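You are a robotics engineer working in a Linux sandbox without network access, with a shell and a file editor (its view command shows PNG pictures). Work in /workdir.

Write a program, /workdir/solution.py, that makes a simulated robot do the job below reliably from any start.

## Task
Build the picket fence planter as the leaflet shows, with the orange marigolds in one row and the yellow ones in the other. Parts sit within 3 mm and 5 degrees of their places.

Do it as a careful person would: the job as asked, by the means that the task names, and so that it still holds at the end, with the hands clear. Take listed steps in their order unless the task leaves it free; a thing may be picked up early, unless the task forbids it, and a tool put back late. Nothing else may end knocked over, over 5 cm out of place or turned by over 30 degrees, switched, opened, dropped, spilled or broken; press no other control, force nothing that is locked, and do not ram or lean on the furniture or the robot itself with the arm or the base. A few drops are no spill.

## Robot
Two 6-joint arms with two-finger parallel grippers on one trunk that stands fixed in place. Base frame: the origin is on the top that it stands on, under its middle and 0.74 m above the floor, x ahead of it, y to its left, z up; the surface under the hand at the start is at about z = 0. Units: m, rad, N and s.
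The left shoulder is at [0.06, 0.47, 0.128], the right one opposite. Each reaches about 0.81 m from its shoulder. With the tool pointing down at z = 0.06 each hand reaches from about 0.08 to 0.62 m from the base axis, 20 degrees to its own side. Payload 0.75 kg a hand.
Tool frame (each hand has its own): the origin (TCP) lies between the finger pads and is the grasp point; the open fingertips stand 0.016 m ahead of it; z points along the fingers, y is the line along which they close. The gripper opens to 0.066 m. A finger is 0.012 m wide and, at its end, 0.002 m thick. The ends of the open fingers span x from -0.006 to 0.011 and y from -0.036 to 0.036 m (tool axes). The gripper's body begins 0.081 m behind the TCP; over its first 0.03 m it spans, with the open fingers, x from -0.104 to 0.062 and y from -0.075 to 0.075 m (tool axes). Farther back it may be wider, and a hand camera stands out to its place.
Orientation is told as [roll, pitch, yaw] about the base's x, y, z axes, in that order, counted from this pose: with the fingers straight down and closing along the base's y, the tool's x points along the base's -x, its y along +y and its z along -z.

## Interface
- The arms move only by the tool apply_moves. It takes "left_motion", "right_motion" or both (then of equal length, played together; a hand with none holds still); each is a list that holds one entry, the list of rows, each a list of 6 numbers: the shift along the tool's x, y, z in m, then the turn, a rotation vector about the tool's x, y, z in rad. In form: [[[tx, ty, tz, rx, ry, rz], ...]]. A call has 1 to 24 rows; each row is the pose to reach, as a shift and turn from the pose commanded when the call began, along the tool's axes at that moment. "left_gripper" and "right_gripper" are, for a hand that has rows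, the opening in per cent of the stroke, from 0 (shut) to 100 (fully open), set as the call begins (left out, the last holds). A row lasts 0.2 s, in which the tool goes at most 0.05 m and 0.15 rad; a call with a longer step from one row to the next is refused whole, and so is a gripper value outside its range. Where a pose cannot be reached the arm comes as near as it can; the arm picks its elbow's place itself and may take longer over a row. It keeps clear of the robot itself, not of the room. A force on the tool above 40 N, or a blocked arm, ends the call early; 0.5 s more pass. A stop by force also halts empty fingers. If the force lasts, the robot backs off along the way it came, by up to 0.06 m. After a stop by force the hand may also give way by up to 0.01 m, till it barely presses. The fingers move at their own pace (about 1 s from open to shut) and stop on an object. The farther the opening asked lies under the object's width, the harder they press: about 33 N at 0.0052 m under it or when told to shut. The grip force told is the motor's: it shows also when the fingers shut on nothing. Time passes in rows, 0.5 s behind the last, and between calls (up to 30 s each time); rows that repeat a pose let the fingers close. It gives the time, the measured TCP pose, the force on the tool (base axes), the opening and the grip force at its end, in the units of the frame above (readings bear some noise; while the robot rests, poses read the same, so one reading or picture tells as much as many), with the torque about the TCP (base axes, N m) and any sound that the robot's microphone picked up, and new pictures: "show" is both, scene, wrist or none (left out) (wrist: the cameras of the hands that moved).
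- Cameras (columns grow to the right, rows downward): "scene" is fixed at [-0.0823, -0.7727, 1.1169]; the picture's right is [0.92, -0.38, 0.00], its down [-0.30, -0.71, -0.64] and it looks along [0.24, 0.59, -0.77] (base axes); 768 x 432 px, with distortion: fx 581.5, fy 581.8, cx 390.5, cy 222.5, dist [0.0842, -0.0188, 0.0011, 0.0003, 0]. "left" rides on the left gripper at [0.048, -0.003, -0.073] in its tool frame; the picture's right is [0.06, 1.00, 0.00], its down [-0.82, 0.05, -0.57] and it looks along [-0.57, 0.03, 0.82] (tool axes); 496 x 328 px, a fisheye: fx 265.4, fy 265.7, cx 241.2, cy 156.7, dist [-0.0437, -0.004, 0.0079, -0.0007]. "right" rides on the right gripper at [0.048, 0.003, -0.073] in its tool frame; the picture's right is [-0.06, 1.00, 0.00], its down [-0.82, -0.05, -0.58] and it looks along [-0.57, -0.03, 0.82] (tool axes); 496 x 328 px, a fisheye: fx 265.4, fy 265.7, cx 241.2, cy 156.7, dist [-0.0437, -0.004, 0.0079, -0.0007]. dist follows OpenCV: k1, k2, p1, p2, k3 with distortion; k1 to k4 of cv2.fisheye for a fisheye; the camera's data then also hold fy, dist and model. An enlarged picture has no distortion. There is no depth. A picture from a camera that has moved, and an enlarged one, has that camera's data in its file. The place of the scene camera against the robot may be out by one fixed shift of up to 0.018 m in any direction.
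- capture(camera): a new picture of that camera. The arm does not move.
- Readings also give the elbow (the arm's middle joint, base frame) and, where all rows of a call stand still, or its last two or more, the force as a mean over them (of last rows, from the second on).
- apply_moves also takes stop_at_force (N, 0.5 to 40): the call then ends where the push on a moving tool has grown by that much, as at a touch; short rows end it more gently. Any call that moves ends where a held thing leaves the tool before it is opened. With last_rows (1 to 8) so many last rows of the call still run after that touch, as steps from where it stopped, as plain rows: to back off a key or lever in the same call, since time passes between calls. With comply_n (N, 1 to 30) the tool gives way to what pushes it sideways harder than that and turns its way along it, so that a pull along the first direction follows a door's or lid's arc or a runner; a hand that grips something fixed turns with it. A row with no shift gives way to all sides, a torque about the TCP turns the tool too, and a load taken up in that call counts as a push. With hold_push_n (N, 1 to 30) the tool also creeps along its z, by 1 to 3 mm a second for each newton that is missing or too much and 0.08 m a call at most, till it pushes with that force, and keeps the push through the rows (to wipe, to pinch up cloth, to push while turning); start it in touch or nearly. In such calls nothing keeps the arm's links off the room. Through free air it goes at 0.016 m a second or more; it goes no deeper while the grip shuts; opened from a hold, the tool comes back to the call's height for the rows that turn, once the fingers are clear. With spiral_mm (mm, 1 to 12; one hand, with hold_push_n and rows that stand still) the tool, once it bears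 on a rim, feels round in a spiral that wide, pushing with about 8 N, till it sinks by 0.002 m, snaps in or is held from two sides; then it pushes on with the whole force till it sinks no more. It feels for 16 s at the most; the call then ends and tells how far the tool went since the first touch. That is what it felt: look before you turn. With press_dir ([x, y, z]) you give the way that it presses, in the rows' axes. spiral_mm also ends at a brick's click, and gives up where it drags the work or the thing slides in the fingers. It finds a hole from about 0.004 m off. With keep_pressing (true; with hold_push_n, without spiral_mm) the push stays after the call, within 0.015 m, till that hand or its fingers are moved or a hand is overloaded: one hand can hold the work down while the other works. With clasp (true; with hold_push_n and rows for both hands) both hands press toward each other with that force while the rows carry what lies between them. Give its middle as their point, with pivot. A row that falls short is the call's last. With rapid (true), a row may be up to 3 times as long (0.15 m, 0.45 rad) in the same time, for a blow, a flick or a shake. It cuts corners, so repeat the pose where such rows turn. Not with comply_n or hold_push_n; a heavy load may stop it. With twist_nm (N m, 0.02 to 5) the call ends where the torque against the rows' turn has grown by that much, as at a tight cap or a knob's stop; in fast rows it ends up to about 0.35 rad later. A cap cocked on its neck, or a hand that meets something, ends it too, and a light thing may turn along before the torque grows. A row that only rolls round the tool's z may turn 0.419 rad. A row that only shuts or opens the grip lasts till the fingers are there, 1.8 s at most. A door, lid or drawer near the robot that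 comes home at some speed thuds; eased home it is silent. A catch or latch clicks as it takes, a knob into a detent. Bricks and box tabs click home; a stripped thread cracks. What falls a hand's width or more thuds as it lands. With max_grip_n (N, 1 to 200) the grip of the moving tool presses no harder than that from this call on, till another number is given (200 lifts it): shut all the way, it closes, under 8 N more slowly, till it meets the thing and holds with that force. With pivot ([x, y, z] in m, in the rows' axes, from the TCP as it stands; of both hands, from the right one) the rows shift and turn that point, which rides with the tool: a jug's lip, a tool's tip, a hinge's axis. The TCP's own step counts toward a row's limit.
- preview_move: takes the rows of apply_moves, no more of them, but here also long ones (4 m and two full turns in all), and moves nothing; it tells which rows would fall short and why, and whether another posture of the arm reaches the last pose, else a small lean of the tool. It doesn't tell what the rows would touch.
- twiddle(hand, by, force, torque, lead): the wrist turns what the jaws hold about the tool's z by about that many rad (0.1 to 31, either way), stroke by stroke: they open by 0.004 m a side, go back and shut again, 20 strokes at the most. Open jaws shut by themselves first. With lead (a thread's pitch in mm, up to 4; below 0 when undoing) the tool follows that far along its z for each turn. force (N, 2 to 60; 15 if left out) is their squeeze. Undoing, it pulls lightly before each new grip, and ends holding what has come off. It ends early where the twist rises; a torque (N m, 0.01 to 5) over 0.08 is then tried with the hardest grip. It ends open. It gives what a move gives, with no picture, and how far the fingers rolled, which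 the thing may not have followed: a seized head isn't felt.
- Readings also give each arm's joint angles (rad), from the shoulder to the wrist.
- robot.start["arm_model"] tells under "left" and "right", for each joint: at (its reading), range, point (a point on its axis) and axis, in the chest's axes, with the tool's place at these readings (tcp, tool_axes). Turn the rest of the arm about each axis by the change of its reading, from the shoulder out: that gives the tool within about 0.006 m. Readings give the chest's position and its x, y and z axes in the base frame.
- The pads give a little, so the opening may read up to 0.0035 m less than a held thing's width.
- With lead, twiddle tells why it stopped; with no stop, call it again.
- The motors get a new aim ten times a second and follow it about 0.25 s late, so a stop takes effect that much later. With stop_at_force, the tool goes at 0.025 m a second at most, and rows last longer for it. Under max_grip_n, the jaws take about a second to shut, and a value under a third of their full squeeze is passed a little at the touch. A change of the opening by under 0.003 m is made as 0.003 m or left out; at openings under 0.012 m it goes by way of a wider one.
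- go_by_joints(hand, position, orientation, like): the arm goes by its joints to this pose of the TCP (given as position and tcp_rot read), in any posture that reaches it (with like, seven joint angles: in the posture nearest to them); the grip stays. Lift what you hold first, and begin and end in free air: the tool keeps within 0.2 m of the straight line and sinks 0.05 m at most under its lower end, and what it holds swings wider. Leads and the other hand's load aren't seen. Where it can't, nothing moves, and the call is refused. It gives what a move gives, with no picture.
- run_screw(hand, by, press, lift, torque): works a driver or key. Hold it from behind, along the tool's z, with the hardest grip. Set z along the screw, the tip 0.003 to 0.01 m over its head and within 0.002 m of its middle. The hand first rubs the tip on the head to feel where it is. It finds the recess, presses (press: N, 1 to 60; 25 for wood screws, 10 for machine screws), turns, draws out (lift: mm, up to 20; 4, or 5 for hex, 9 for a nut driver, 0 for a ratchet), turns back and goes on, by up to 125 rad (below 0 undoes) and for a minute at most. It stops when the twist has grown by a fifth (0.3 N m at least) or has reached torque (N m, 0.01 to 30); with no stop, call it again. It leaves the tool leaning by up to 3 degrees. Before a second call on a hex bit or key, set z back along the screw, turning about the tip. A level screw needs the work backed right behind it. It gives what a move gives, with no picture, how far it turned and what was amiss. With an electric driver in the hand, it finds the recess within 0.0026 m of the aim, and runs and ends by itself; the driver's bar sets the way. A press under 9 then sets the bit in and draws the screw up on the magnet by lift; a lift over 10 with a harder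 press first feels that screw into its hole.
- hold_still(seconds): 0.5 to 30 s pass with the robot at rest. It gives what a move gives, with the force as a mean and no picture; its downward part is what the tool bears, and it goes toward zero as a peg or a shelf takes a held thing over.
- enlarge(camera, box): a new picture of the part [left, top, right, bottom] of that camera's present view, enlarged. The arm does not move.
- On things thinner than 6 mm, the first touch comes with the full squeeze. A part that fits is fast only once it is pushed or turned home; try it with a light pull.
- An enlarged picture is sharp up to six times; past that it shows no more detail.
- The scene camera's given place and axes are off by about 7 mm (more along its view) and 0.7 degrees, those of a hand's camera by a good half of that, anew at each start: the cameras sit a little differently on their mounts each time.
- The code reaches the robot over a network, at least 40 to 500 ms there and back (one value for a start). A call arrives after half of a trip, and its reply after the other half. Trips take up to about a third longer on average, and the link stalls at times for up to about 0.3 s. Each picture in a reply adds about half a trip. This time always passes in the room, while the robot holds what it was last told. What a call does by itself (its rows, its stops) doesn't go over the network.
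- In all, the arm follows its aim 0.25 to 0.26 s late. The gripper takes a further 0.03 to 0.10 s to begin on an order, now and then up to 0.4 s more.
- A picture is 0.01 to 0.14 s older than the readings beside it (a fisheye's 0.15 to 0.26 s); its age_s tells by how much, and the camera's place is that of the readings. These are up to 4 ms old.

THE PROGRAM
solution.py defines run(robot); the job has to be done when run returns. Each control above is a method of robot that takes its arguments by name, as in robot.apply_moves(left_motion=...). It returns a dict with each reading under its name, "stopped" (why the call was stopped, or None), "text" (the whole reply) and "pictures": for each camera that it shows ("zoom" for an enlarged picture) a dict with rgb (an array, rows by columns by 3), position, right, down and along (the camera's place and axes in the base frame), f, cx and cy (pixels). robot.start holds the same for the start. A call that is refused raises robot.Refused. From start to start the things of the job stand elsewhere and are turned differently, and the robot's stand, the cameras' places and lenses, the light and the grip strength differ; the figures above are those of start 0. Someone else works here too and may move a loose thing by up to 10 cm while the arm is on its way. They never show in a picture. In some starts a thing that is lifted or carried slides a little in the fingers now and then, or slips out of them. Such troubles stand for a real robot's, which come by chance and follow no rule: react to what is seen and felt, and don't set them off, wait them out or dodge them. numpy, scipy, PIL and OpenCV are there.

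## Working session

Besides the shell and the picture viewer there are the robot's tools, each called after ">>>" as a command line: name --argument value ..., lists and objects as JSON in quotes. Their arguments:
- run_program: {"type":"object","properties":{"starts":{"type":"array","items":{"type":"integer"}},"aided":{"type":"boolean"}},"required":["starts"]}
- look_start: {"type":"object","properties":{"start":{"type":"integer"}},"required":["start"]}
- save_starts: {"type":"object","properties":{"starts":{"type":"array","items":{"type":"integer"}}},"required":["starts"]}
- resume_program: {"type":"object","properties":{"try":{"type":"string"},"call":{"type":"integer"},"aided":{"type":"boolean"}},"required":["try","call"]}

Start 0 reads:
t: 0.0
left_position: [0.3191, 0.1545, 0.2199]
left_tcp_rot: [0.01, 0.007, 0.0]
left_wrist_force: [0.3, 0.7, 0.8]
left_moment: [-0.02, 0.03, -0.01]
left_finger_gap: 0.066
left_finger_force: 0.1
left_joint angles: [0.883, 0.175, 0.0, 1.374, 0.0, 1.606, 0.881]
left_elbow: [0.1301, 0.3838, 0.413]
right_position: [0.3445, -0.0838, 0.2433]
right_tcp_rot: [-0.01, 0.009, 0.002]
right_wrist_force: [-0.9, 0.3, 0.1]
right_moment: [0.02, -0.05, 0.02]
right_finger_gap: 0.066
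right_finger_force: 0.0
right_joint angles: [0.935, 0.483, 0.0, 0.827, 0.002, 1.845, 0.934]
right_elbow: [0.174, -0.315, 0.366]
chest position: [0.0001, 0.0001, 0.1279]
chest axes: [[1.0, 0.0004, 0.0], [-0.0004, 1.0, 0.0], [0.0, 0.0, 1.0]]
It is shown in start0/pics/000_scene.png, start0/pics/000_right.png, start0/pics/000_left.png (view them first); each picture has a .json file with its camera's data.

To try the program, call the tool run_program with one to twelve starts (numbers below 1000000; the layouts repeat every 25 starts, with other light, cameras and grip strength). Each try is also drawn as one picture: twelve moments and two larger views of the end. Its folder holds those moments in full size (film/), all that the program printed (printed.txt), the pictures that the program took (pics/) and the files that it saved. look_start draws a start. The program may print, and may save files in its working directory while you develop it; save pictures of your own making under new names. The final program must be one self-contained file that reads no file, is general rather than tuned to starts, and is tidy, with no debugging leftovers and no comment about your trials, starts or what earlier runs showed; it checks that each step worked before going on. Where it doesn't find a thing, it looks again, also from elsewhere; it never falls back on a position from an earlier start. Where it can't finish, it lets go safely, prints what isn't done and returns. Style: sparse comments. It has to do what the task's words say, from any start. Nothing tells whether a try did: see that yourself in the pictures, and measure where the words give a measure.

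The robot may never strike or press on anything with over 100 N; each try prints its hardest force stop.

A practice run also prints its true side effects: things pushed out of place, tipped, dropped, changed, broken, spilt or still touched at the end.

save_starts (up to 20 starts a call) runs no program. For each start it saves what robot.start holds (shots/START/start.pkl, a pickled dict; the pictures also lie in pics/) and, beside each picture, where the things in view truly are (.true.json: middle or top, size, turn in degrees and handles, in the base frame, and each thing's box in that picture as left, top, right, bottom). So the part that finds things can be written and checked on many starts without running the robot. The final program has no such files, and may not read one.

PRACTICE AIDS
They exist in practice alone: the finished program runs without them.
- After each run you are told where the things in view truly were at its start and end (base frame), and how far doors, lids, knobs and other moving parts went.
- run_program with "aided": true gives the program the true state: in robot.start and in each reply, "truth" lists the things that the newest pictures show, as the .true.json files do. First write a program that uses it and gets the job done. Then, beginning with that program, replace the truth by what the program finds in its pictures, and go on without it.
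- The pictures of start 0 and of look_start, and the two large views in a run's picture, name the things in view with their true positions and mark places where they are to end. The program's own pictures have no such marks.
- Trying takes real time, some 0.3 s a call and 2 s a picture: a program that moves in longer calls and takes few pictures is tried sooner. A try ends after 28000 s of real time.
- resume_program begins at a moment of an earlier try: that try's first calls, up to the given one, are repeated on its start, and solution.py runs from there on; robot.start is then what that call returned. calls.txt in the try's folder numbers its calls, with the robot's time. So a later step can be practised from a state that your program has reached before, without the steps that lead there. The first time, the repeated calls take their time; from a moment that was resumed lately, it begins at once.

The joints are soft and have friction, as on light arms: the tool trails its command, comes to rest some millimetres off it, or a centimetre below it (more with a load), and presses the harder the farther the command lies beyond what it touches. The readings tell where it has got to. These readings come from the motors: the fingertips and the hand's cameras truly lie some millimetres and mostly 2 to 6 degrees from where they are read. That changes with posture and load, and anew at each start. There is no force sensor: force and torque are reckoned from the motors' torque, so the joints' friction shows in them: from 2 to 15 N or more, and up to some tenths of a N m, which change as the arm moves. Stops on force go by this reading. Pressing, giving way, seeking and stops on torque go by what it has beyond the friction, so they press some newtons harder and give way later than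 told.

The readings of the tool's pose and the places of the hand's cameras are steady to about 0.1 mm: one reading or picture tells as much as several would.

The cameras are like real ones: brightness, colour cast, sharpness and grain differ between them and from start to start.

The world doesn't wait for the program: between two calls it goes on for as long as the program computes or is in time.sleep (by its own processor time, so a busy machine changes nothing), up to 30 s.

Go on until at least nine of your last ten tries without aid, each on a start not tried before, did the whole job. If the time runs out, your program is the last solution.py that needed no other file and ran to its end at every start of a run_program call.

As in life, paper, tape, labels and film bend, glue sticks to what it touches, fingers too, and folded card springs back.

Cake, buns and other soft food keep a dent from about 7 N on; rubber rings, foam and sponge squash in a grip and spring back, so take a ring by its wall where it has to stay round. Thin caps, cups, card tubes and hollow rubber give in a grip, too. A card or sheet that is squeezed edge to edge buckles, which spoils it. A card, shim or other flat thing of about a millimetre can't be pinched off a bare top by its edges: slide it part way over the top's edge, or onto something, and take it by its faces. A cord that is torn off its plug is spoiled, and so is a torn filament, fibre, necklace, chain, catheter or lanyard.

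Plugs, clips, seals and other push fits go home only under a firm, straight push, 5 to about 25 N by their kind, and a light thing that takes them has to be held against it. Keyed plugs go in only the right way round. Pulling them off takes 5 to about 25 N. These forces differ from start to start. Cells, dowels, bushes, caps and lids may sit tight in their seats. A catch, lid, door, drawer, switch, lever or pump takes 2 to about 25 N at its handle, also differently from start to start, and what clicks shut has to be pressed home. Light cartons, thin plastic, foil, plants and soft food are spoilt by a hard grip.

```bash
cd /workdir; ls -laR . | head -50; cat start0/pics/*.json; nproc; free -g; python3 -c "import cv2, scipy, numpy; print(cv2.__version__, scipy.__version__, numpy.__version__)"; python3 --version
```

```text
.:
total 16
drwxr-xr-x  4 agent agent 4096 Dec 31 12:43 .
drwxr-xr-x 22 root  root  4096 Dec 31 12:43 ..
drwxr-xr-x  2 agent agent 4096 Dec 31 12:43 pics
drwxr-xr-x  3 agent agent 4096 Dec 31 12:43 start0

./pics:
total 8
drwxr-xr-x 2 agent agent 4096 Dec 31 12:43 .
drwxr-xr-x 4 agent agent 4096 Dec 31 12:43 ..

./start0:
total 12
drwxr-xr-x 3 agent agent 4096 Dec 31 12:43 .
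drwxr-xr-x 4 agent agent 4096 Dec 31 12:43 ..
drwxr-xr-x 2 agent agent 4096 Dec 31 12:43 pics

./start0/pics:
total 924
drwxr-xr-x 2 agent agent   4096 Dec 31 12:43 .
drwxr-xr-x 3 agent agent   4096 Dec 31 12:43 ..
-rw-r--r-- 1 agent agent    272 Jan  1  1970 000_left.json
-rw-r--r-- 1 agent agent 215058 Jan  1  1970 000_left.png
-rw-r--r-- 1 agent agent    278 Jan  1  1970 000_right.json
-rw-r--r-- 1 agent agent 226484 Jan  1  1970 000_right.png
-rw-r--r-- 1 agent agent    278 Jan  1  1970 000_scene.json
-rw-r--r-- 1 agent agent 475384 Jan  1  1970 000_scene.png
{"position": [0.2721, 0.1515, 0.2931], "right": [-0.0592, 0.9982, 0.01], "down": [0.8218, 0.043, 0.5682], "along": [0.5667, 0.0419, -0.8229], "f": 265.4, "cx": 241.2, "cy": 156.7, "fy": 265.7, "dist": [-0.0437, -0.004, 0.0079, -0.0007], "model": "fisheye", "age_s": 0.226}{"position": [0.2973, -0.0799, 0.3168], "right": [0.0579, 0.9983, -0.0108], "down": [0.8222, -0.0416, 0.5676], "along": [0.5662, -0.0418, -0.8232], "f": 265.4, "cx": 241.2, "cy": 156.7, "fy": 265.7, "dist": [-0.0437, -0.004, 0.0079, -0.0007], "model": "fisheye", "age_s": 0.185}{"position": [-0.0823, -0.7727, 1.1169], "right": [0.9237, -0.3832, 0.0], "down": [-0.2958, -0.7128, -0.6359], "along": [0.2437, 0.5874, -0.7718], "f": 581.5, "cx": 390.5, "cy": 222.5, "fy": 581.8, "dist": [0.0842, -0.0188, 0.0011, 0.0003, 0], "model": "radial", "age_s": 0.059}2
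               total        used        free      shared  buff/cache   available
Mem:               3           0           3           0           0           3
Swap:              0           0           0
4.12.0 1.16.1 2.3.5
Python 3.13.15
```

View /workdir/start0/pics/000_scene.png

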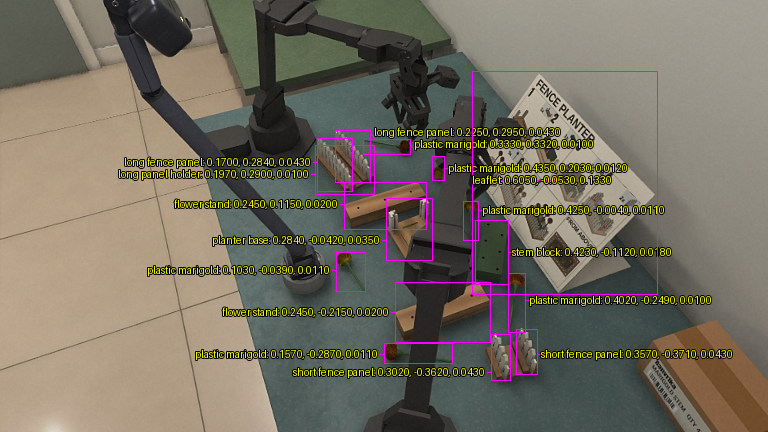

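View /workdir/start0/pics/000_right.png

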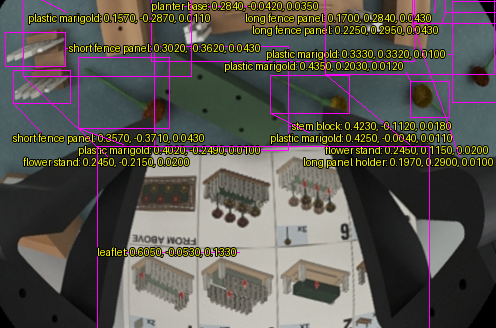

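View /workdir/start0/pics/000_left.png

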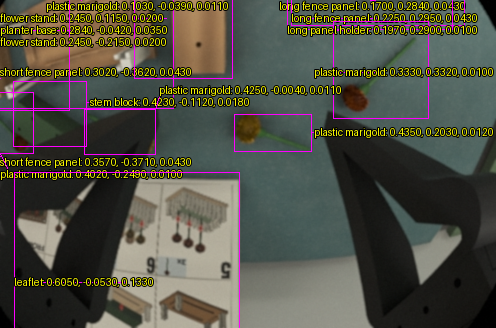

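>>> save_starts --starts '[0,1,2,3,4,5,6,7,8,9,10,11]'

```text
shots/0: start.pkl, pics/000_scene.true.json, pics/000_right.true.json, pics/000_left.true.json
shots/1: start.pkl, pics/000_scene.true.json, pics/000_right.true.json, pics/000_left.true.json
shots/2: start.pkl, pics/000_scene.true.json, pics/000_right.true.json, pics/000_left.true.json
shots/3: start.pkl, pics/000_scene.true.json, pics/000_right.true.json, pics/000_left.true.json
shots/4: start.pkl, pics/000_scene.true.json, pics/000_right.true.json, pics/000_left.true.json
shots/5: start.pkl, pics/000_scene.true.json, pics/000_right.true.json, pics/000_left.true.json
shots/6: start.pkl, pics/000_scene.true.json, pics/000_right.true.json, pics/000_left.true.json
shots/7: start.pkl, pics/000_scene.true.json, pics/000_right.true.json, pics/000_left.true.json
shots/8: start.pkl, pics/000_scene.true.json, pics/000_right.true.json, pics/000_left.true.json
shots/9: start.pkl, pics/000_scene.true.json, pics/000_right.true.json, pics/000_left.true.json
shots/10: start.pkl, pics/000_scene.true.json, pics/000_right.true.json, pics/000_left.true.json
shots/11: start.pkl, pics/000_scene.true.json, pics/000_right.true.json, pics/000_left.true.json
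```

>>> look_start --start 1

```text
t: 0.0
left_position: [0.3114, 0.1698, 0.2661]
left_tcp_rot: [0.008, 0.007, 0.0]
left_wrist_force: [0.4, -0.1, 0.3]
left_moment: [0.01, 0.03, -0.02]
left_finger_gap: 0.0661
left_finger_force: 0.0
left_joint angles: [0.874, 0.129, 0.0, 1.281, 0.0, 1.742, 0.873]
left_elbow: [0.1231, 0.3949, 0.4179]
right_position: [0.3424, -0.0885, 0.2166]
right_tcp_rot: [-0.009, 0.007, 0.0]
right_wrist_force: [-0.1, 0.6, 0.1]
right_moment: [-0.01, -0.02, 0.0]
right_finger_gap: 0.0661
right_finger_force: 0.0
right_joint angles: [0.934, 0.433, 0.0, 1.002, 0.0, 1.719, 0.932]
right_elbow: [0.167, -0.3259, 0.3759]
chest position: [0.0001, 0.0, 0.1281]
chest axes: [[1.0, 0.0004, 0.0], [-0.0004, 1.0, 0.0], [0.0, 0.0, 1.0]]
pictures: runs/002_start1/pics/000_scene.png, runs/002_start1/pics/000_right.png, runs/002_start1/pics/000_left.png
```

```bash
cd /workdir; ls -R shots/0; cat shots/0/pics/000_scene.true.json; echo; python3 -c "
import pickle
d=pickle.load(open('shots/0/start.pkl','rb'))
for k,v in d.items():
    if k=='pictures':
        for c,p in v.items(): print(c,{a:(b.shape if a=='rgb' else b) for a,b in p.items()})
    else: print(k,repr(v))
"
```

```text
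shots/0:
pics
start.pkl

shots/0/pics:
000_left.json
000_left.png
000_left.true.json
000_right.json
000_right.png
000_right.true.json
000_scene.json
000_scene.png
000_scene.true.json
{"time_s": 0.0, "things": [{"name": "planter base", "centre": [0.284, -0.042, 0.035], "size": [0.2, 0.11, 0.07], "yaw": -86.0, "tilt": 0, "foot_top_z": [0.0, 0.07], "box": [386, 198, 432, 260]}, {"name": "stem block", "centre": [0.423, -0.112, 0.018], "size": [0.15, 0.056, 0.036], "yaw": -125.0, "tilt": 0, "foot_top_z": [0.0, 0.036], "box": [475, 220, 508, 284]}, {"name": "long fence panel", "centre": [0.17, 0.284, 0.043], "size": [0.167, 0.007, 0.07], "yaw": -78.0, "tilt": 0, "foot_top_z": [0.008, 0.078], "box": [317, 138, 352, 191]}, {"name": "long fence panel", "centre": [0.225, 0.295, 0.043], "size": [0.167, 0.007, 0.07], "yaw": -78.0, "tilt": 0, "foot_top_z": [0.008, 0.078], "box": [335, 130, 370, 182]}, {"name": "short fence panel", "centre": [0.302, -0.362, 0.043], "size": [0.077, 0.007, 0.07], "yaw": -99.0, "tilt": 0, "foot_top_z": [0.008, 0.078], "box": [491, 334, 510, 380]}, {"name": "short fence panel", "centre": [0.357, -0.371, 0.043], "size": [0.077, 0.007, 0.07], "yaw": -99.0, "tilt": 0, "foot_top_z": [0.008, 0.078], "box": [516, 329, 537, 374]}, {"name": "plastic marigold", "centre": [0.435, 0.203, 0.012], "size": [0.036, 0.036, 0.11], "yaw": -24.0, "tilt": 82, "foot_top_z": [-0.014, 0.037], "box": [432, 156, 444, 180]}, {"name": "plastic marigold", "centre": [0.333, 0.332, 0.01], "size": [0.036, 0.036, 0.14], "yaw": 48.0, "tilt": 83, "foot_top_z": [-0.02, 0.04], "box": [363, 139, 410, 154]}, {"name": "plastic marigold", "centre": [0.425, -0.004, 0.011], "size": [0.036, 0.036, 0.11], "yaw": 156.0, "tilt": 82, "foot_top_z": [-0.018, 0.04], "box": [463, 201, 478, 240]}, {"name":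 "plastic marigold", "centre": [0.157, -0.287, 0.011], "size": [0.036, 0.036, 0.14], "yaw": -119.0, "tilt": 83, "foot_top_z": [-0.016, 0.037], "box": [384, 343, 452, 363]}, {"name": "plastic marigold", "centre": [0.103, -0.039, 0.011], "size": [0.036, 0.036, 0.11], "yaw": -169.0, "tilt": 82, "foot_top_z": [-0.018, 0.04], "box": [336, 252, 365, 291]}, {"name": "plastic marigold", "centre": [0.402, -0.249, 0.01], "size": [0.036, 0.036, 0.14], "yaw": 142.0, "tilt": 83, "foot_top_z": [-0.02, 0.04], "box": [508, 273, 525, 332]}, {"name": "flower stand", "centre": [0.245, 0.115, 0.02], "size": [0.2, 0.05, 0.04], "yaw": 0.0, "tilt": 0, "foot_top_z": [0.0, 0.04], "box": [344, 182, 426, 229]}, {"name": "flower stand", "centre": [0.245, -0.215, 0.02], "size": [0.2, 0.05, 0.04], "yaw": 0.0, "tilt": 0, "foot_top_z": [0.0, 0.04], "box": [395, 282, 490, 342]}, {"name": "long panel holder", "centre": [0.197, 0.29, 0.01], "size": [0.157, 0.088, 0.02], "yaw": -78.0, "tilt": 0, "foot_top_z": [0.0, 0.02], "box": [315, 145, 374, 194]}, {"name": "leaflet", "centre": [0.605, -0.053, 0.133], "size": [0.42, 0.193, 0.265], "yaw": -90.0, "tilt": 0, "foot_top_z": [0.0, 0.265], "box": [472, 71, 657, 294]}]}
stopped None
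text 't: 0.0\nleft_position: [0.3191, 0.1545, 0.2199]\nleft_tcp_rot: [0.01, 0.007, 0.0]\nleft_wrist_force: [0.3, 0.7, 0.8]\nleft_moment: [-0.02, 0.03, -0.01]\nleft_finger_gap: 0.066\nleft_finger_force: 0.1\nleft_joint angles: [0.883, 0.175, 0.0, 1.374, 0.0, 1.606, 0.881]\nleft_elbow: [0.1301, 0.3838, 0.413]\nright_position: [0.3445, -0.0838, 0.2433]\nright_tcp_rot: [-0.01, 0.009, 0.002]\nright_wrist_force: [-0.9, 0.3, 0.1]\nright_moment: [0.02, -0.05, 0.02]\nright_finger_gap: 0.066\nright_finger_force: 0.0\nright_joint angles: [0.935, 0.483, 0.0, 0.827, 0.002, 1.845, 0.934]\nright_elbow: [0.174, -0.315, 0.366]\nchest position: [0.0001, 0.0001, 0.1279]\nchest axes: [[1.0, 0.0004, 0.0], [-0.0004, 1.0, 0.0], [0.0, 0.0, 1.0]]'
t 0.0
left_position [0.3191, 0.1545, 0.2199]
left_tcp_rot [0.01, 0.007, 0.0]
left_wrist_force [0.3, 0.7, 0.8]
left_moment [-0.02, 0.03, -0.01]
left_finger_gap 0.066
left_finger_force 0.1
left_joint angles [0.883, 0.175, 0.0, 1.374, 0.0, 1.606, 0.881]
left_elbow [0.1301, 0.3838, 0.413]
right_position [0.3445, -0.0838, 0.2433]
right_tcp_rot [-0.01, 0.009, 0.002]
right_wrist_force [-0.9, 0.3, 0.1]
right_moment [0.02, -0.05, 0.02]
right_finger_gap 0.066
right_finger_force 0.0
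right_joint angles [0.935, 0.483, 0.0, 0.827, 0.002, 1.845, 0.934]
right_elbow [0.174, -0.315, 0.366]
chest position [0.0001, 0.0001, 0.1279]
chest axes [[1.0, 0.0004, 0.0], [-0.0004, 1.0, 0.0], [0.0, 0.0, 1.0]]
scene {'position': array([-0.0823, -0.7727,  1.1169]), 'right': array([ 0.9237, -0.3832,  0.    ]), 'down': array([-0.2958, -0.7128, -0.6359]), 'along': array([ 0.2437,  0.5874, -0.7718]), 'f': 581.5, 'cx': 390.5, 'cy': 222.5, 'fy': 581.8, 'dist': array([ 0.0842, -0.0188,  0.0011,  0.0003,  0.    ]), 'model': 'radial', 'age_s': 0.059, 'rgb': (432, 768, 3)}
right {'position': array([ 0.2973, -0.0799,  0.3168]), 'right': array([ 0.0579,  0.9983, -0.0108]), 'down': array([ 0.8222, -0.0416,  0.5676]), 'along': array([ 0.5662, -0.0418, -0.8232]), 'f': 265.4, 'cx': 241.2, 'cy': 156.7, 'fy': 265.7, 'dist': array([-0.0437, -0.004 ,  0.0079, -0.0007]), 'model': 'fisheye', 'age_s': 0.185, 'rgb': (328, 496, 3)}
left {'position': array([0.2721, 0.1515, 0.2931]), 'right': array([-0.0592,  0.9982,  0.01  ]), 'down': array([0.8218, 0.043 , 0.5682]), 'along': array([ 0.5667,  0.0419, -0.8229]), 'f': 265.4, 'cx': 241.2, 'cy': 156.7, 'fy': 265.7, 'dist': array([-0.0437, -0.004 ,  0.0079, -0.0007]), 'model': 'fisheye', 'age_s': 0.226, 'rgb': (328, 496, 3)}
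arm_model {'left': {'at': [0.88331, 0.17506, 0.0, 1.3741, 0.00035, 1.60535, 0.88209], 'range': [[-3.05433, 3.05433], [-1.81514, 1.22173], [0.0, 0.0], [0.03491, 3.10669], [-3.05433, 3.05433], [-1.8326, 2.19911], [-3.05433, 3.05433]], 'point': [[0.06, 0.47, -0.048], [0.06, 0.47, 0.0], [0.06, 0.47, 0.0], [0.1304, 0.3843, 0.2851], [0.2572, 0.2298, 0.2894], [0.3207, 0.1525, 0.2916], [0.3198, 0.1535, 0.1869]], 'axis': [[0.0, 0.0, -1.0], [0.7729, 0.6346, 0.0], [0.0, 0.0, 0.0], [0.7729, 0.6346, 0.0], [-0.6344, 0.7727, -0.0218], [0.7729, 0.6346, -0.0003], [0.0083, -0.0097, 0.9999]], 'slides': [False, False, False, False, False, False, False], 'tcp': [0.3191, 0.1544, 0.0919], 'tool_axes': [[-1.0, 0.0004, 0.0075], [0.0005, 1.0, 0.0096], [-0.0075, 0.0097, -0.9999]]}, 'right': {'at': [0.93567, 0.48346, 0.0, 0.82764, 0.00105, 1.84411, 0.93358], 'range': [[-3.05433, 3.05433], [-1.81514, 1.22173], [0.0, 0.0], [0.03491, 3.10669], [-3.05433, 3.05433], [-1.8326, 2.19911], [-3.05433, 3.05433]], 'point': [[0.06, -0.47, -0.048], [0.06, -0.47, 0.0], [0.06, -0.47, 0.0], [0.174, -0.3153, 0.238], [0.2887, -0.1597, 0.2893], [0.346, -0.0819, 0.315], [0.3451, -0.083, 0.2103]], 'axis': [[0.0, 0.0, 1.0], [-0.805, 0.5933, 0.0], [0.0, 0.0, 0.0], [-0.805, 0.5933, 0.0], [0.5734, 0.778, 0.2569], [-0.8051, 0.5931, 0.001], [-0.0089, -0.0103, -0.9999]], 'slides': [False, False, False, False, False, False, False], 'tcp': [0.3443, -0.084, 0.1153], 'tool_axes': [[-1.0, -0.0016, 0.0081], [-0.0017, 0.9999, -0.0103], [-0.0081, -0.0103, -0.9999]]}}
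```

View /workdir/runs/002_start1/pics/000_scene.png

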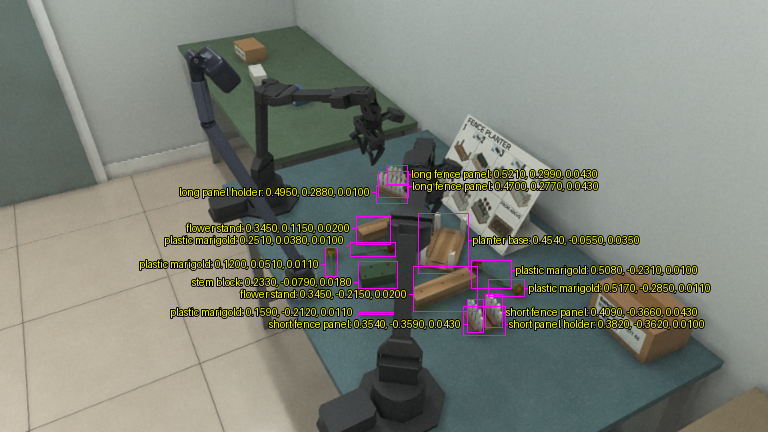

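>>> save_starts --starts '[12,13,14,15,16,17,18,19,20,21,22,23,24]'

```text
shots/12: start.pkl, pics/000_scene.true.json, pics/000_right.true.json, pics/000_left.true.json
shots/13: start.pkl, pics/000_scene.true.json, pics/000_right.true.json, pics/000_left.true.json
shots/14: start.pkl, pics/000_scene.true.json, pics/000_right.true.json, pics/000_left.true.json
shots/15: start.pkl, pics/000_scene.true.json, pics/000_right.true.json, pics/000_left.true.json
shots/16: start.pkl, pics/000_scene.true.json, pics/000_right.true.json, pics/000_left.true.json
shots/17: start.pkl, pics/000_scene.true.json, pics/000_right.true.json, pics/000_left.true.json
shots/18: start.pkl, pics/000_scene.true.json, pics/000_right.true.json, pics/000_left.true.json
shots/19: start.pkl, pics/000_scene.true.json, pics/000_right.true.json, pics/000_left.true.json
shots/20: start.pkl, pics/000_scene.true.json, pics/000_right.true.json, pics/000_left.true.json
shots/21: start.pkl, pics/000_scene.true.json, pics/000_right.true.json, pics/000_left.true.json
shots/22: start.pkl, pics/000_scene.true.json, pics/000_right.true.json, pics/000_left.true.json
shots/23: start.pkl, pics/000_scene.true.json, pics/000_right.true.json, pics/000_left.true.json
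shots/24: start.pkl, pics/000_scene.true.json, pics/000_right.true.json, pics/000_left.true.json
```

```bash
cd /workdir; mkdir -p dev; cat > dev/tab.py <<'E'
import json,sys,glob,pickle
for s in range(25):
    th={}
    for c in ['scene','left','right']:
        for t in json.load(open(f'shots/{s}/pics/000_{c}.true.json'))['things']:
            th[(t['name'],tuple(t['centre']))]=t
    d=pickle.load(open(f'shots/{s}/start.pkl','rb'))
    p=d['pictures']['scene']
    print('== start',s,p['position'],p['f'],p['rgb'].shape,d['pictures']['left']['f'],d['pictures']['left']['rgb'].shape,d['pictures']['left']['model'],d['left_position'],d['right_position'],d['chest position'])
    if s<5:
      for k in sorted(th): 
        t=th[k];print('  ',t['name'],t['centre'],t['size'],t['yaw'],t['tilt'],{a:b for a,b in t.items() if a not in ('name','centre','size','yaw','tilt','box')})
E
python3 dev/tab.py
```

```text
== start 0 [-0.0823 -0.7727  1.1169] 581.5 (432, 768, 3) 265.4 (328, 496, 3) fisheye [0.3191, 0.1545, 0.2199] [0.3445, -0.0838, 0.2433] [0.0001, 0.0001, 0.1279]
   flower stand [0.245, -0.215, 0.02] [0.2, 0.05, 0.04] 0.0 0 {'foot_top_z': [0.0, 0.04]}
   flower stand [0.245, 0.115, 0.02] [0.2, 0.05, 0.04] 0.0 0 {'foot_top_z': [0.0, 0.04]}
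   leaflet [0.605, -0.053, 0.133] [0.42, 0.193, 0.265] -90.0 0 {'foot_top_z': [0.0, 0.265]}
   long fence panel [0.17, 0.284, 0.043] [0.167, 0.007, 0.07] -78.0 0 {'foot_top_z': [0.008, 0.078]}
   long fence panel [0.225, 0.295, 0.043] [0.167, 0.007, 0.07] -78.0 0 {'foot_top_z': [0.008, 0.078]}
   long panel holder [0.197, 0.29, 0.01] [0.157, 0.088, 0.02] -78.0 0 {'foot_top_z': [0.0, 0.02]}
   planter base [0.284, -0.042, 0.035] [0.2, 0.11, 0.07] -86.0 0 {'foot_top_z': [0.0, 0.07]}
   plastic marigold [0.103, -0.039, 0.011] [0.036, 0.036, 0.11] -169.0 82 {'foot_top_z': [-0.018, 0.04]}
   plastic marigold [0.157, -0.287, 0.011] [0.036, 0.036, 0.14] -119.0 83 {'foot_top_z': [-0.016, 0.037]}
   plastic marigold [0.333, 0.332, 0.01] [0.036, 0.036, 0.14] 48.0 83 {'foot_top_z': [-0.02, 0.04]}
   plastic marigold [0.402, -0.249, 0.01] [0.036, 0.036, 0.14] 142.0 83 {'foot_top_z': [-0.02, 0.04]}
   plastic marigold [0.425, -0.004, 0.011] [0.036, 0.036, 0.11] 156.0 82 {'foot_top_z': [-0.018, 0.04]}
   plastic marigold [0.435, 0.203, 0.012] [0.036, 0.036, 0.11] -24.0 82 {'foot_top_z': [-0.014, 0.037]}
   short fence panel [0.302, -0.362, 0.043] [0.077, 0.007, 0.07] -99.0 0 {'foot_top_z': [0.008, 0.078]}
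   short fence panel [0.357, -0.371, 0.043] [0.077, 0.007, 0.07] -99.0 0 {'foot_top_z': [0.008, 0.078]}
   stem block [0.423, -0.112, 0.018] [0.15, 0.056, 0.036] -125.0 0 {'foot_top_z': [0.0, 0.036]}
== start 1 [-0.3558 -1.1923  1.1838] 581.5 (432, 768, 3) 265.4 (328, 496, 3) fisheye [0.3114, 0.1698, 0.2661] [0.3424, -0.0885, 0.2166] [0.0001, 0.0, 0.1281]
   flower stand [0.345, -0.215, 0.02] [0.2, 0.05, 0.04] 0.0 0 {'foot_top_z': [0.0, 0.04]}
   flower stand [0.345, 0.115, 0.02] [0.2, 0.05, 0.04] 0.0 0 {'foot_top_z': [0.0, 0.04]}
   long fence panel [0.47, 0.277, 0.043] [0.167, 0.007, 0.07] -66.0 0 {'foot_top_z': [0.008, 0.078]}
   long fence panel [0.521, 0.299, 0.043] [0.167, 0.007, 0.07] -66.0 0 {'foot_top_z': [0.008, 0.078]}
   long panel holder [0.495, 0.288, 0.01] [0.157, 0.088, 0.02] -66.0 0 {'foot_top_z': [0.0, 0.02]}
   planter base [0.454, -0.055, 0.035] [0.2, 0.11, 0.07] 44.0 0 {'foot_top_z': [0.0, 0.07]}
   plastic marigold [0.12, 0.051, 0.011] [0.036, 0.036, 0.11] 158.0 82 {'foot_top_z': [-0.018, 0.04]}
   plastic marigold [0.159, -0.212, 0.011] [0.036, 0.036, 0.14] 57.0 83 {'foot_top_z': [-0.016, 0.037]}
   plastic marigold [0.251, 0.038, 0.01] [0.036, 0.036, 0.14] 67.0 83 {'foot_top_z': [-0.02, 0.04]}
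   plastic marigold [0.471, 0.111, 0.033] [0.036, 0.036, 0.11] -98.0 54 {'foot_top_z': [-0.017, 0.083]}
   plastic marigold [0.508, -0.231, 0.01] [0.036, 0.036, 0.14] -163.0 83 {'foot_top_z': [-0.02, 0.04]}
   plastic marigold [0.517, -0.285, 0.011] [0.036, 0.036, 0.11] 23.0 82 {'foot_top_z': [-0.018, 0.04]}
   short fence panel [0.354, -0.359, 0.043] [0.077, 0.007, 0.07] -98.0 0 {'foot_top_z': [0.008, 0.078]}
   short fence panel [0.409, -0.366, 0.043] [0.077, 0.007, 0.07] -98.0 0 {'foot_top_z': [0.008, 0.078]}
   short panel holder [0.382, -0.362, 0.01] [0.067, 0.088, 0.02] -98.0 0 {'foot_top_z': [0.0, 0.02]}
   stem block [0.233, -0.079, 0.018] [0.15, 0.056, 0.036] -15.0 0 {'foot_top_z': [0.0, 0.036]}
== start 2 [-0.7585  1.0581  1.0551] 581.5 (432, 768, 3) 265.4 (328, 496, 3) fisheye [0.3294, 0.1299, 0.2626] [0.3387, -0.1035, 0.262] [-0.0001, 0.0, 0.1278]
   flower stand [0.295, -0.215, 0.02] [0.2, 0.05, 0.04] 0.0 0 {'foot_top_z': [0.0, 0.04]}
   flower stand [0.295, 0.115, 0.02] [0.2, 0.05, 0.04] 0.0 0 {'foot_top_z': [0.0, 0.04]}
   long fence panel [0.322, 0.26, 0.043] [0.167, 0.007, 0.07] -90.0 0 {'foot_top_z': [0.008, 0.078]}
   long fence panel [0.378, 0.26, 0.043] [0.167, 0.007, 0.07] -90.0 0 {'foot_top_z': [0.008, 0.078]}
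   long panel holder [0.35, 0.26, 0.01] [0.157, 0.088, 0.02] -90.0 0 {'foot_top_z': [0.0, 0.02]}
   planter base [0.398, -0.065, 0.035] [0.2, 0.11, 0.07] 131.0 0 {'foot_top_z': [0.0, 0.07]}
   plastic marigold [0.145, 0.214, 0.011] [0.036, 0.036, 0.11] -11.0 82 {'foot_top_z': [-0.018, 0.04]}
   plastic marigold [0.191, 0.013, 0.01] [0.036, 0.036, 0.14] -22.0 83 {'foot_top_z': [-0.02, 0.04]}
   plastic marigold [0.274, -0.145, 0.01] [0.036, 0.036, 0.14] 154.0 83 {'foot_top_z': [-0.02, 0.04]}
   plastic marigold [0.471, -0.433, 0.011] [0.036, 0.036, 0.11] -78.0 82 {'foot_top_z': [-0.018, 0.04]}
   plastic marigold [0.478, 0.218, 0.011] [0.036, 0.036, 0.11] -71.0 82 {'foot_top_z': [-0.018, 0.04]}
   plastic marigold [0.527, -0.133, 0.01] [0.036, 0.036, 0.14] 152.0 83 {'foot_top_z': [-0.02, 0.04]}
   short fence panel [0.34, -0.324, 0.043] [0.077, 0.007, 0.07] -89.0 0 {'foot_top_z': [0.008, 0.078]}
   short fence panel [0.396, -0.323, 0.043] [0.077, 0.007, 0.07] -89.0 0 {'foot_top_z': [0.008, 0.078]}
   short panel holder [0.368, -0.324, 0.01] [0.067, 0.088, 0.02] -89.0 0 {'foot_top_z': [0.0, 0.02]}
   stem block [0.09, -0.106, 0.018] [0.15, 0.056, 0.036] -166.0 0 {'foot_top_z': [0.0, 0.036]}
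== start 3 [-0.0964  0.8755  0.9587] 581.5 (432, 768, 3) 265.4 (328, 496, 3) fisheye [0.2778, 0.0845, 0.2725] [0.3091, -0.1744, 0.276] [-0.0, -0.0002, 0.1282]
   flower stand [0.345, 0.115, 0.02] [0.2, 0.05, 0.04] 0.0 0 {'foot_top_z': [0.0, 0.04]}
   flower stand [0.371, -0.2, 0.02] [0.2, 0.05, 0.04] -5.0 0 {'foot_top_z': [0.0, 0.04]}
   long fence panel [0.283, 0.291, 0.043] [0.167, 0.007, 0.07] -105.0 0 {'foot_top_z': [0.008, 0.078]}
   long fence panel [0.337, 0.277, 0.043] [0.167, 0.007, 0.07] -105.0 0 {'foot_top_z': [0.008, 0.078]}
   long panel holder [0.31, 0.284, 0.01] [0.157, 0.088, 0.02] -105.0 0 {'foot_top_z': [0.0, 0.02]}
   planter base [0.4, -0.05, 0.035] [0.2, 0.11, 0.07] -90.0 0 {'foot_top_z': [0.0, 0.07]}
   plastic marigold [0.19, -0.085, 0.012] [0.036, 0.036, 0.11] -53.0 82 {'foot_top_z': [-0.014, 0.037]}
   plastic marigold [0.237, -0.327, 0.011] [0.036, 0.036, 0.14] 170.0 83 {'foot_top_z': [-0.016, 0.037]}
   plastic marigold [0.408, -0.108, 0.023] [0.036, 0.036, 0.14] -175.0 95 {'foot_top_z': [-0.007, 0.053]}
   plastic marigold [0.459, -0.344, 0.02] [0.036, 0.036, 0.11] 113.0 94 {'foot_top_z': [-0.005, 0.045]}
   plastic marigold [0.476, -0.1, 0.018] [0.036, 0.036, 0.11] 86.0 92 {'foot_top_z': [-0.005, 0.042]}
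   plastic marigold [0.6, 0.205, 0.011] [0.036, 0.036, 0.14] -45.0 83 {'foot_top_z': [-0.016, 0.037]}
   short fence panel [0.347, -0.367, 0.043] [0.077, 0.007, 0.07] -89.0 0 {'foot_top_z': [0.008, 0.078]}
   short fence panel [0.403, -0.366, 0.043] [0.077, 0.007, 0.07] -89.0 0 {'foot_top_z': [0.008, 0.078]}
   short panel holder [0.375, -0.367, 0.01] [0.067, 0.088, 0.02] -89.0 0 {'foot_top_z': [0.0, 0.02]}
   stem block [0.293, -0.055, 0.018] [0.15, 0.056, 0.036] -83.0 0 {'foot_top_z': [0.0, 0.036]}
== start 4 [-0.3971  1.0464  1.0947] 581.5 (432, 768, 3) 265.4 (328, 496, 3) fisheye [0.3522, 0.0395, 0.218] [0.3178, -0.2729, 0.3062] [0.0001, -0.0, 0.128]
   flower stand [0.345, -0.315, 0.02] [0.2, 0.05, 0.04] 0.0 0 {'foot_top_z': [0.0, 0.04]}
   flower stand [0.345, 0.015, 0.02] [0.2, 0.05, 0.04] 0.0 0 {'foot_top_z': [0.0, 0.04]}
   long fence panel [0.336, 0.177, 0.043] [0.167, 0.007, 0.07] -126.0 0 {'foot_top_z': [0.008, 0.078]}
   long fence panel [0.381, 0.144, 0.043] [0.167, 0.007, 0.07] -126.0 0 {'foot_top_z': [0.008, 0.078]}
   long panel holder [0.359, 0.161, 0.01] [0.157, 0.088, 0.02] -126.0 0 {'foot_top_z': [0.0, 0.02]}
   planter base [0.389, -0.158, 0.035] [0.2, 0.11, 0.07] -86.0 0 {'foot_top_z': [0.0, 0.07]}
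   plastic marigold [0.093, -0.221, 0.011] [0.036, 0.036, 0.14] -12.0 83 {'foot_top_z': [-0.016, 0.037]}
   plastic marigold [0.241, -0.5, 0.01] [0.036, 0.036, 0.14] 69.0 83 {'foot_top_z': [-0.02, 0.04]}
   plastic marigold [0.493, 0.048, 0.011] [0.036, 0.036, 0.11] 119.0 82 {'foot_top_z': [-0.018, 0.04]}
   plastic marigold [0.509, -0.325, 0.011] [0.036, 0.036, 0.11] -129.0 82 {'foot_top_z': [-0.018, 0.04]}
   plastic marigold [0.528, -0.227, 0.011] [0.036, 0.036, 0.14] 21.0 83 {'foot_top_z': [-0.016, 0.037]}
   plastic marigold [0.548, -0.103, 0.012] [0.036, 0.036, 0.11] -163.0 82 {'foot_top_z': [-0.014, 0.037]}
   short fence panel [0.457, -0.431, 0.043] [0.077, 0.007, 0.07] -79.0 0 {'foot_top_z': [0.008, 0.078]}
   short fence panel [0.511, -0.42, 0.043] [0.077, 0.007, 0.07] -79.0 0 {'foot_top_z': [0.008, 0.078]}
   short panel holder [0.484, -0.426, 0.01] [0.067, 0.088, 0.02] -79.0 0 {'foot_top_z': [0.0, 0.02]}
   stem block [0.239, -0.129, 0.018] [0.15, 0.056, 0.036] -107.0 0 {'foot_top_z': [0.0, 0.036]}
== start 5 [-0.4455  0.6863  0.9249] 581.5 (432, 768, 3) 265.4 (328, 496, 3) fisheye [0.3258, 0.1397, 0.2354] [0.3312, -0.1255, 0.2349] [0.0001, -0.0001, 0.128]
== start 6 [-0.1526 -0.6784  1.1475] 581.5 (432, 768, 3) 265.4 (328, 496, 3) fisheye [0.3613, 0.211, 0.2175] [0.3456, -0.0777, 0.216] [0.0001, 0.0001, 0.1279]
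== start 7 [-0.3374 -0.6367  1.0725] 581.5 (432, 768, 3) 265.4 (328, 496, 3) fisheye [0.3357, 0.1149, 0.2624] [0.329, -0.131, 0.2624] [0.0, 0.0, 0.1278]
== start 8 [-0.078  -0.9591  0.9814] 581.5 (432, 768, 3) 265.4 (328, 496, 3) fisheye [0.313, 0.1667, 0.2665] [0.3322, -0.1227, 0.2171] [0.0001, -0.0002, 0.128]
== start 9 [-0.4397  0.601   1.0238] 581.5 (432, 768, 3) 265.4 (328, 496, 3) fisheye [0.3194, 0.1544, 0.2874] [0.326, -0.1367, 0.2348] [-0.0001, -0.0001, 0.1279]
== start 10 [-0.2177  0.8401  1.0023] 581.5 (432, 768, 3) 265.4 (328, 496, 3) fisheye [0.3475, 0.0665, 0.2156] [0.3392, -0.2456, 0.2634] [0.0001, -0.0, 0.1281]
== start 11 [-0.4276 -0.8019  1.4059] 581.5 (432, 768, 3) 265.4 (328, 496, 3) fisheye [0.3834, 0.2672, 0.2204] [0.3399, -0.0997, 0.2189] [0.0001, -0.0001, 0.128]
== start 12 [-0.2691 -0.7729  1.1593] 581.5 (432, 768, 3) 265.4 (328, 496, 3) fisheye [0.3323, 0.1231, 0.2196] [0.3273, -0.1351, 0.2199] [-0.0001, -0.0, 0.128]
== start 13 [-0.3806 -0.7833  1.4311] 581.5 (432, 768, 3) 265.4 (328, 496, 3) fisheye [0.366, 0.2026, 0.2201] [0.3432, -0.087, 0.2186] [0.0, -0.0, 0.1281]
== start 14 [0.1058 0.573  0.8521] 429.5 (432, 768, 3) 265.4 (328, 496, 3) fisheye [0.3512, 0.0473, 0.2157] [0.3023, -0.1844, 0.2827] [0.0, -0.0001, 0.1281]
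== start 15 [-0.3748  0.438   0.7172] 581.5 (432, 768, 3) 265.4 (328, 496, 3) fisheye [0.3222, 0.1489, 0.2173] [0.3163, -0.1601, 0.2177] [0.0001, 0.0001, 0.1279]
== start 16 [0.0547 0.4108 0.8683] 415.7 (432, 768, 3) 265.4 (328, 496, 3) fisheye [0.3388, 0.1055, 0.2172] [0.3146, -0.1628, 0.2182] [0.0001, -0.0001, 0.128]
== start 17 [-0.5738 -0.9209  1.3416] 581.5 (432, 768, 3) 265.4 (328, 496, 3) fisheye [0.3463, 0.0772, 0.2396] [0.3482, -0.2315, 0.2185] [0.0001, 0.0, 0.1279]
== start 18 [-0.0842 -0.6426  0.8904] 444.8 (432, 768, 3) 265.4 (328, 496, 3) fisheye [0.3373, 0.109, 0.2171] [0.3573, -0.2174, 0.2174] [0.0001, -0.0001, 0.1279]
== start 19 [0.0496 0.4371 0.8369] 504.2 (432, 768, 3) 265.4 (328, 496, 3) fisheye [0.3298, 0.1297, 0.2167] [0.3213, -0.1501, 0.2693] [0.0, -0.0001, 0.128]
== start 20 [0.1772 0.8486 0.3798] 581.5 (432, 768, 3) 265.4 (328, 496, 3) fisheye [0.3043, 0.182, 0.249] [0.3347, -0.1152, 0.2192] [0.0, 0.0001, 0.1281]
== start 21 [-0.5572 -0.9161  1.2667] 581.5 (432, 768, 3) 265.4 (328, 496, 3) fisheye [0.3137, 0.2776, 0.3094] [0.3493, -0.0625, 0.216] [0.0001, -0.0001, 0.128]
== start 22 [-0.1837 -0.6698  1.1663] 581.5 (432, 768, 3) 265.4 (328, 496, 3) fisheye [0.3451, 0.2359, 0.2183] [0.3435, -0.0851, 0.2167] [-0.0002, -0.0, 0.128]
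== start 23 [-0.4718  0.6785  1.5499] 581.5 (432, 768, 3) 265.4 (328, 496, 3) fisheye [0.3234, 0.1447, 0.2407] [0.3357, -0.1128, 0.2172] [-0.0001, -0.0001, 0.1283]
== start 24 [-0.4588 -0.8876  1.0718] 581.5 (432, 768, 3) 265.4 (328, 496, 3) fisheye [0.3282, 0.1336, 0.2173] [0.3622, -0.2093, 0.2175] [0.0, -0.0001, 0.1281]
```

```bash
cd /workdir; cat > solution.py <<'E'
import numpy as np, cv2
def run(robot):
    print(dir(robot))
    r=robot.enlarge(camera='scene',box=[470,65,662,300])
    print(r.keys(), r['text'])
    p=r['pictures']['zoom']; print({k:(v.shape if k=='rgb' else v) for k,v in p.items()})
    r=robot.enlarge(camera='right',box=[100,140,400,328])
    p=r['pictures']['zoom']; print({k:(v.shape if k=='rgb' else v) for k,v in p.items()})
    r=robot.enlarge(camera='right',box=[120,150,270,250])
    r=robot.enlarge(camera='right',box=[230,150,380,250])
    r=robot.enlarge(camera='right',box=[120,228,270,328])
    r=robot.enlarge(camera='right',box=[230,228,380,328])
    print(r.keys(), r['text'])
    print(r.get('truth'))
E
cat > dev/mont.py <<'E'
import cv2,sys,numpy as np
def mont(files,cols,out,scale=1.0):
    ims=[cv2.imread(f) if isinstance(f,str) else f for f in files]
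    h=max(i.shape[0] for i in ims);w=max(i.shape[1] for i in ims)
    rows=(len(ims)+cols-1)//cols
    M=np.zeros((rows*h,cols*w,3),np.uint8)
    for k,i in enumerate(ims):
        r,c=divmod(k,cols); M[r*h:r*h+i.shape[0],c*w:c*w+i.shape[1]]=i
        if isinstance(files[k],str): cv2.putText(M,files[k][-28:],(c*w+3,r*h+14),0,0.45,(0,255,255),1)
    if scale!=1: M=cv2.resize(M,None,fx=scale,fy=scale,interpolation=cv2.INTER_AREA if scale<1 else cv2.INTER_CUBIC)
    cv2.imwrite(out,M)
if __name__=='__main__':
    mont(sys.argv[4:],int(sys.argv[2]),sys.argv[1],float(sys.argv[3]))
E
python3 dev/mont.py pics/m.png 2 1 shots/{3,14,15,16,20,23}/pics/000_scene.png
```

```text
(no output)
```

>>> run_program --starts '[0]' --aided true

```text
start 0: the program ran to its end; ended at 2 s after 6 calls; force stops 0; side effects: none; picture: runs/004_start0/film.png
truly, at the start (base frame, m): planter base middle [0.284, -0.042, 0.035], turned -86.0 degrees; stem block middle [0.423, -0.112, 0.018], turned -125.0 degrees; long fence panel middle [0.17, 0.284, 0.043], turned -78.0 degrees; long fence panel middle [0.225, 0.295, 0.043], turned -78.0 degrees; short fence panel middle [0.302, -0.362, 0.043], turned -99.0 degrees; short fence panel middle [0.357, -0.371, 0.043], turned -99.0 degrees; plastic marigold middle [0.435, 0.203, 0.012], turned -24.0 degrees; plastic marigold middle [0.333, 0.332, 0.01], turned 48.0 degrees; plastic marigold middle [0.425, -0.004, 0.011], turned 156.0 degrees; plastic marigold middle [0.157, -0.287, 0.011], turned -119.0 degrees; plastic marigold middle [0.103, -0.039, 0.011], turned -169.0 degrees; plastic marigold middle [0.402, -0.249, 0.01], turned 142.0 degrees; flower stand middle [0.245, 0.115, 0.02], turned 0.0 degrees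; flower stand middle [0.245, -0.215, 0.02], turned 0.0 degrees; long panel holder middle [0.197, 0.29, 0.01], turned -78.0 degrees; leaflet middle [0.605, -0.053, 0.133], turned -90.0 degrees
truly, at the end (base frame, m): planter base middle [0.284, -0.042, 0.035], turned -86.0 degrees; stem block middle [0.423, -0.112, 0.018], turned -125.0 degrees; long fence panel middle [0.17, 0.284, 0.043], turned -78.0 degrees; long fence panel middle [0.225, 0.295, 0.043], turned -78.0 degrees; short fence panel middle [0.302, -0.362, 0.043], turned -99.0 degrees; short fence panel middle [0.357, -0.371, 0.043], turned -99.0 degrees; plastic marigold middle [0.435, 0.203, 0.012], turned -24.0 degrees; plastic marigold middle [0.333, 0.332, 0.01], turned 48.0 degrees; plastic marigold middle [0.425, -0.004, 0.011], turned 156.0 degrees; plastic marigold middle [0.157, -0.287, 0.011], turned -119.0 degrees; plastic marigold middle [0.103, -0.039, 0.011], turned -169.0 degrees; plastic marigold middle [0.402, -0.249, 0.01], turned 142.0 degrees; flower stand middle [0.245, 0.115, 0.02], turned 0.0 degrees; flower stand middle [0.245, -0.215, 0.02], turned 0.0 degrees; long panel holder middle [0.197, 0.29, 0.01], turned -78.0 degrees; leaflet middle [0.605, -0.053, 0.133], turned -90.0 degrees
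98, 'rgb': (496, 496, 3)}
dict_keys(['stopped', 'text', '2.40 times; it has an f, cx and cy of its own', 'truth', 'pictures']) 2.40 times; it has an f, cx and cy of its own
[{'name': 'planter base', 'centre': [0.284, -0.042, 0.035], 'size': [0.2, 0.11, 0.07], 'yaw': -86.0, 'tilt': 0, 'foot_top_z': [0.0, 0.07]}, {'name': 'stem block', 'centre': [0.423, -0.112, 0.018], 'size': [0.15, 0.056, 0.036], 'yaw': -125.0, 'tilt': 0, 'foot_top_z': [0.0, 0.036]}, {'name': 'long fence panel', 'centre': [0.17, 0.284, 0.043], 'size': [0.167, 0.007, 0.07], 'yaw': -78.0, 'tilt': 0, 'foot_top_z': [0.008, 0.078]}, {'name': 'long fence panel', 'centre': [0.225, 0.295, 0.043], 'size': [0.167, 0.007, 0.07], 'yaw': -78.0, 'tilt': 0, 'foot_top_z': [0.008, 0.078]}, {'name': 'short fence panel', 'centre': [0.302, -0.362, 0.043], 'size': [0.077, 0.007, 0.07], 'yaw': -99.0, 'tilt': 0, 'foot_top_z': [0.008, 0.078]}, {'name': 'short fence panel', 'centre': [0.357, -0.371, 0.043], 'size': [0.077, 0.007, 0.07], 'yaw': -99.0, 'tilt': 0, 'foot_top_z': [0.008, 0.078]}, {'name': 'plastic marigold', 'centre': [0.435, 0.203, 0.012], 'size': [0.036, 0.036, 0.11], 'yaw': -24.0, 'tilt': 82, 'foot_top_z': [-0.014, 0.037]}, {'name': 'plastic marigold', 'centre': [0.333, 0.332, 0.01], 'size': [0.036, 0.036, 0.14], 'yaw': 48.0, 'tilt': 83, 'foot_top_z': [-0.02, 0.04]}, {'name': 'plastic marigold', 'centre': [0.425, -0.004, 0.011], 'size': [0.036, 0.036, 0.11], 'yaw': 156.0, 'tilt': 82, 'foot_top_z': [-0.018, 0.04]}, {'name': 'plastic marigold', 'centre': [0.157, -0.287, 0.011], 'size': [0.036, 0.036, 0.14], 'yaw': -119.0, 'tilt': 83, 'foot_top_z': [-0.016, 0.037]}, {'name': 'plastic marigold', 'centre': [0.103, -0.039, 0.011], 'size': [0.036, 0.036, 0.11], 'yaw': -169.0, 'tilt': 82, 'foot_top_z': [-0.018, 0.04]}, {'name':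 'plastic marigold', 'centre': [0.402, -0.249, 0.01], 'size': [0.036, 0.036, 0.14], 'yaw': 142.0, 'tilt': 83, 'foot_top_z': [-0.02, 0.04]}, {'name': 'flower stand', 'centre': [0.245, 0.115, 0.02], 'size': [0.2, 0.05, 0.04], 'yaw': 0.0, 'tilt': 0, 'foot_top_z': [0.0, 0.04]}, {'name': 'flower stand', 'centre': [0.245, -0.215, 0.02], 'size': [0.2, 0.05, 0.04], 'yaw': 0.0, 'tilt': 0, 'foot_top_z': [0.0, 0.04]}, {'name': 'long panel holder', 'centre': [0.197, 0.29, 0.01], 'size': [0.157, 0.088, 0.02], 'yaw': -78.0, 'tilt': 0, 'foot_top_z': [0.0, 0.02]}, {'name': 'leaflet', 'centre': [0.605, -0.053, 0.133], 'size': [0.42, 0.193, 0.265], 'yaw': -90.0, 'tilt': 0, 'foot_top_z': [0.0, 0.265]}]
```

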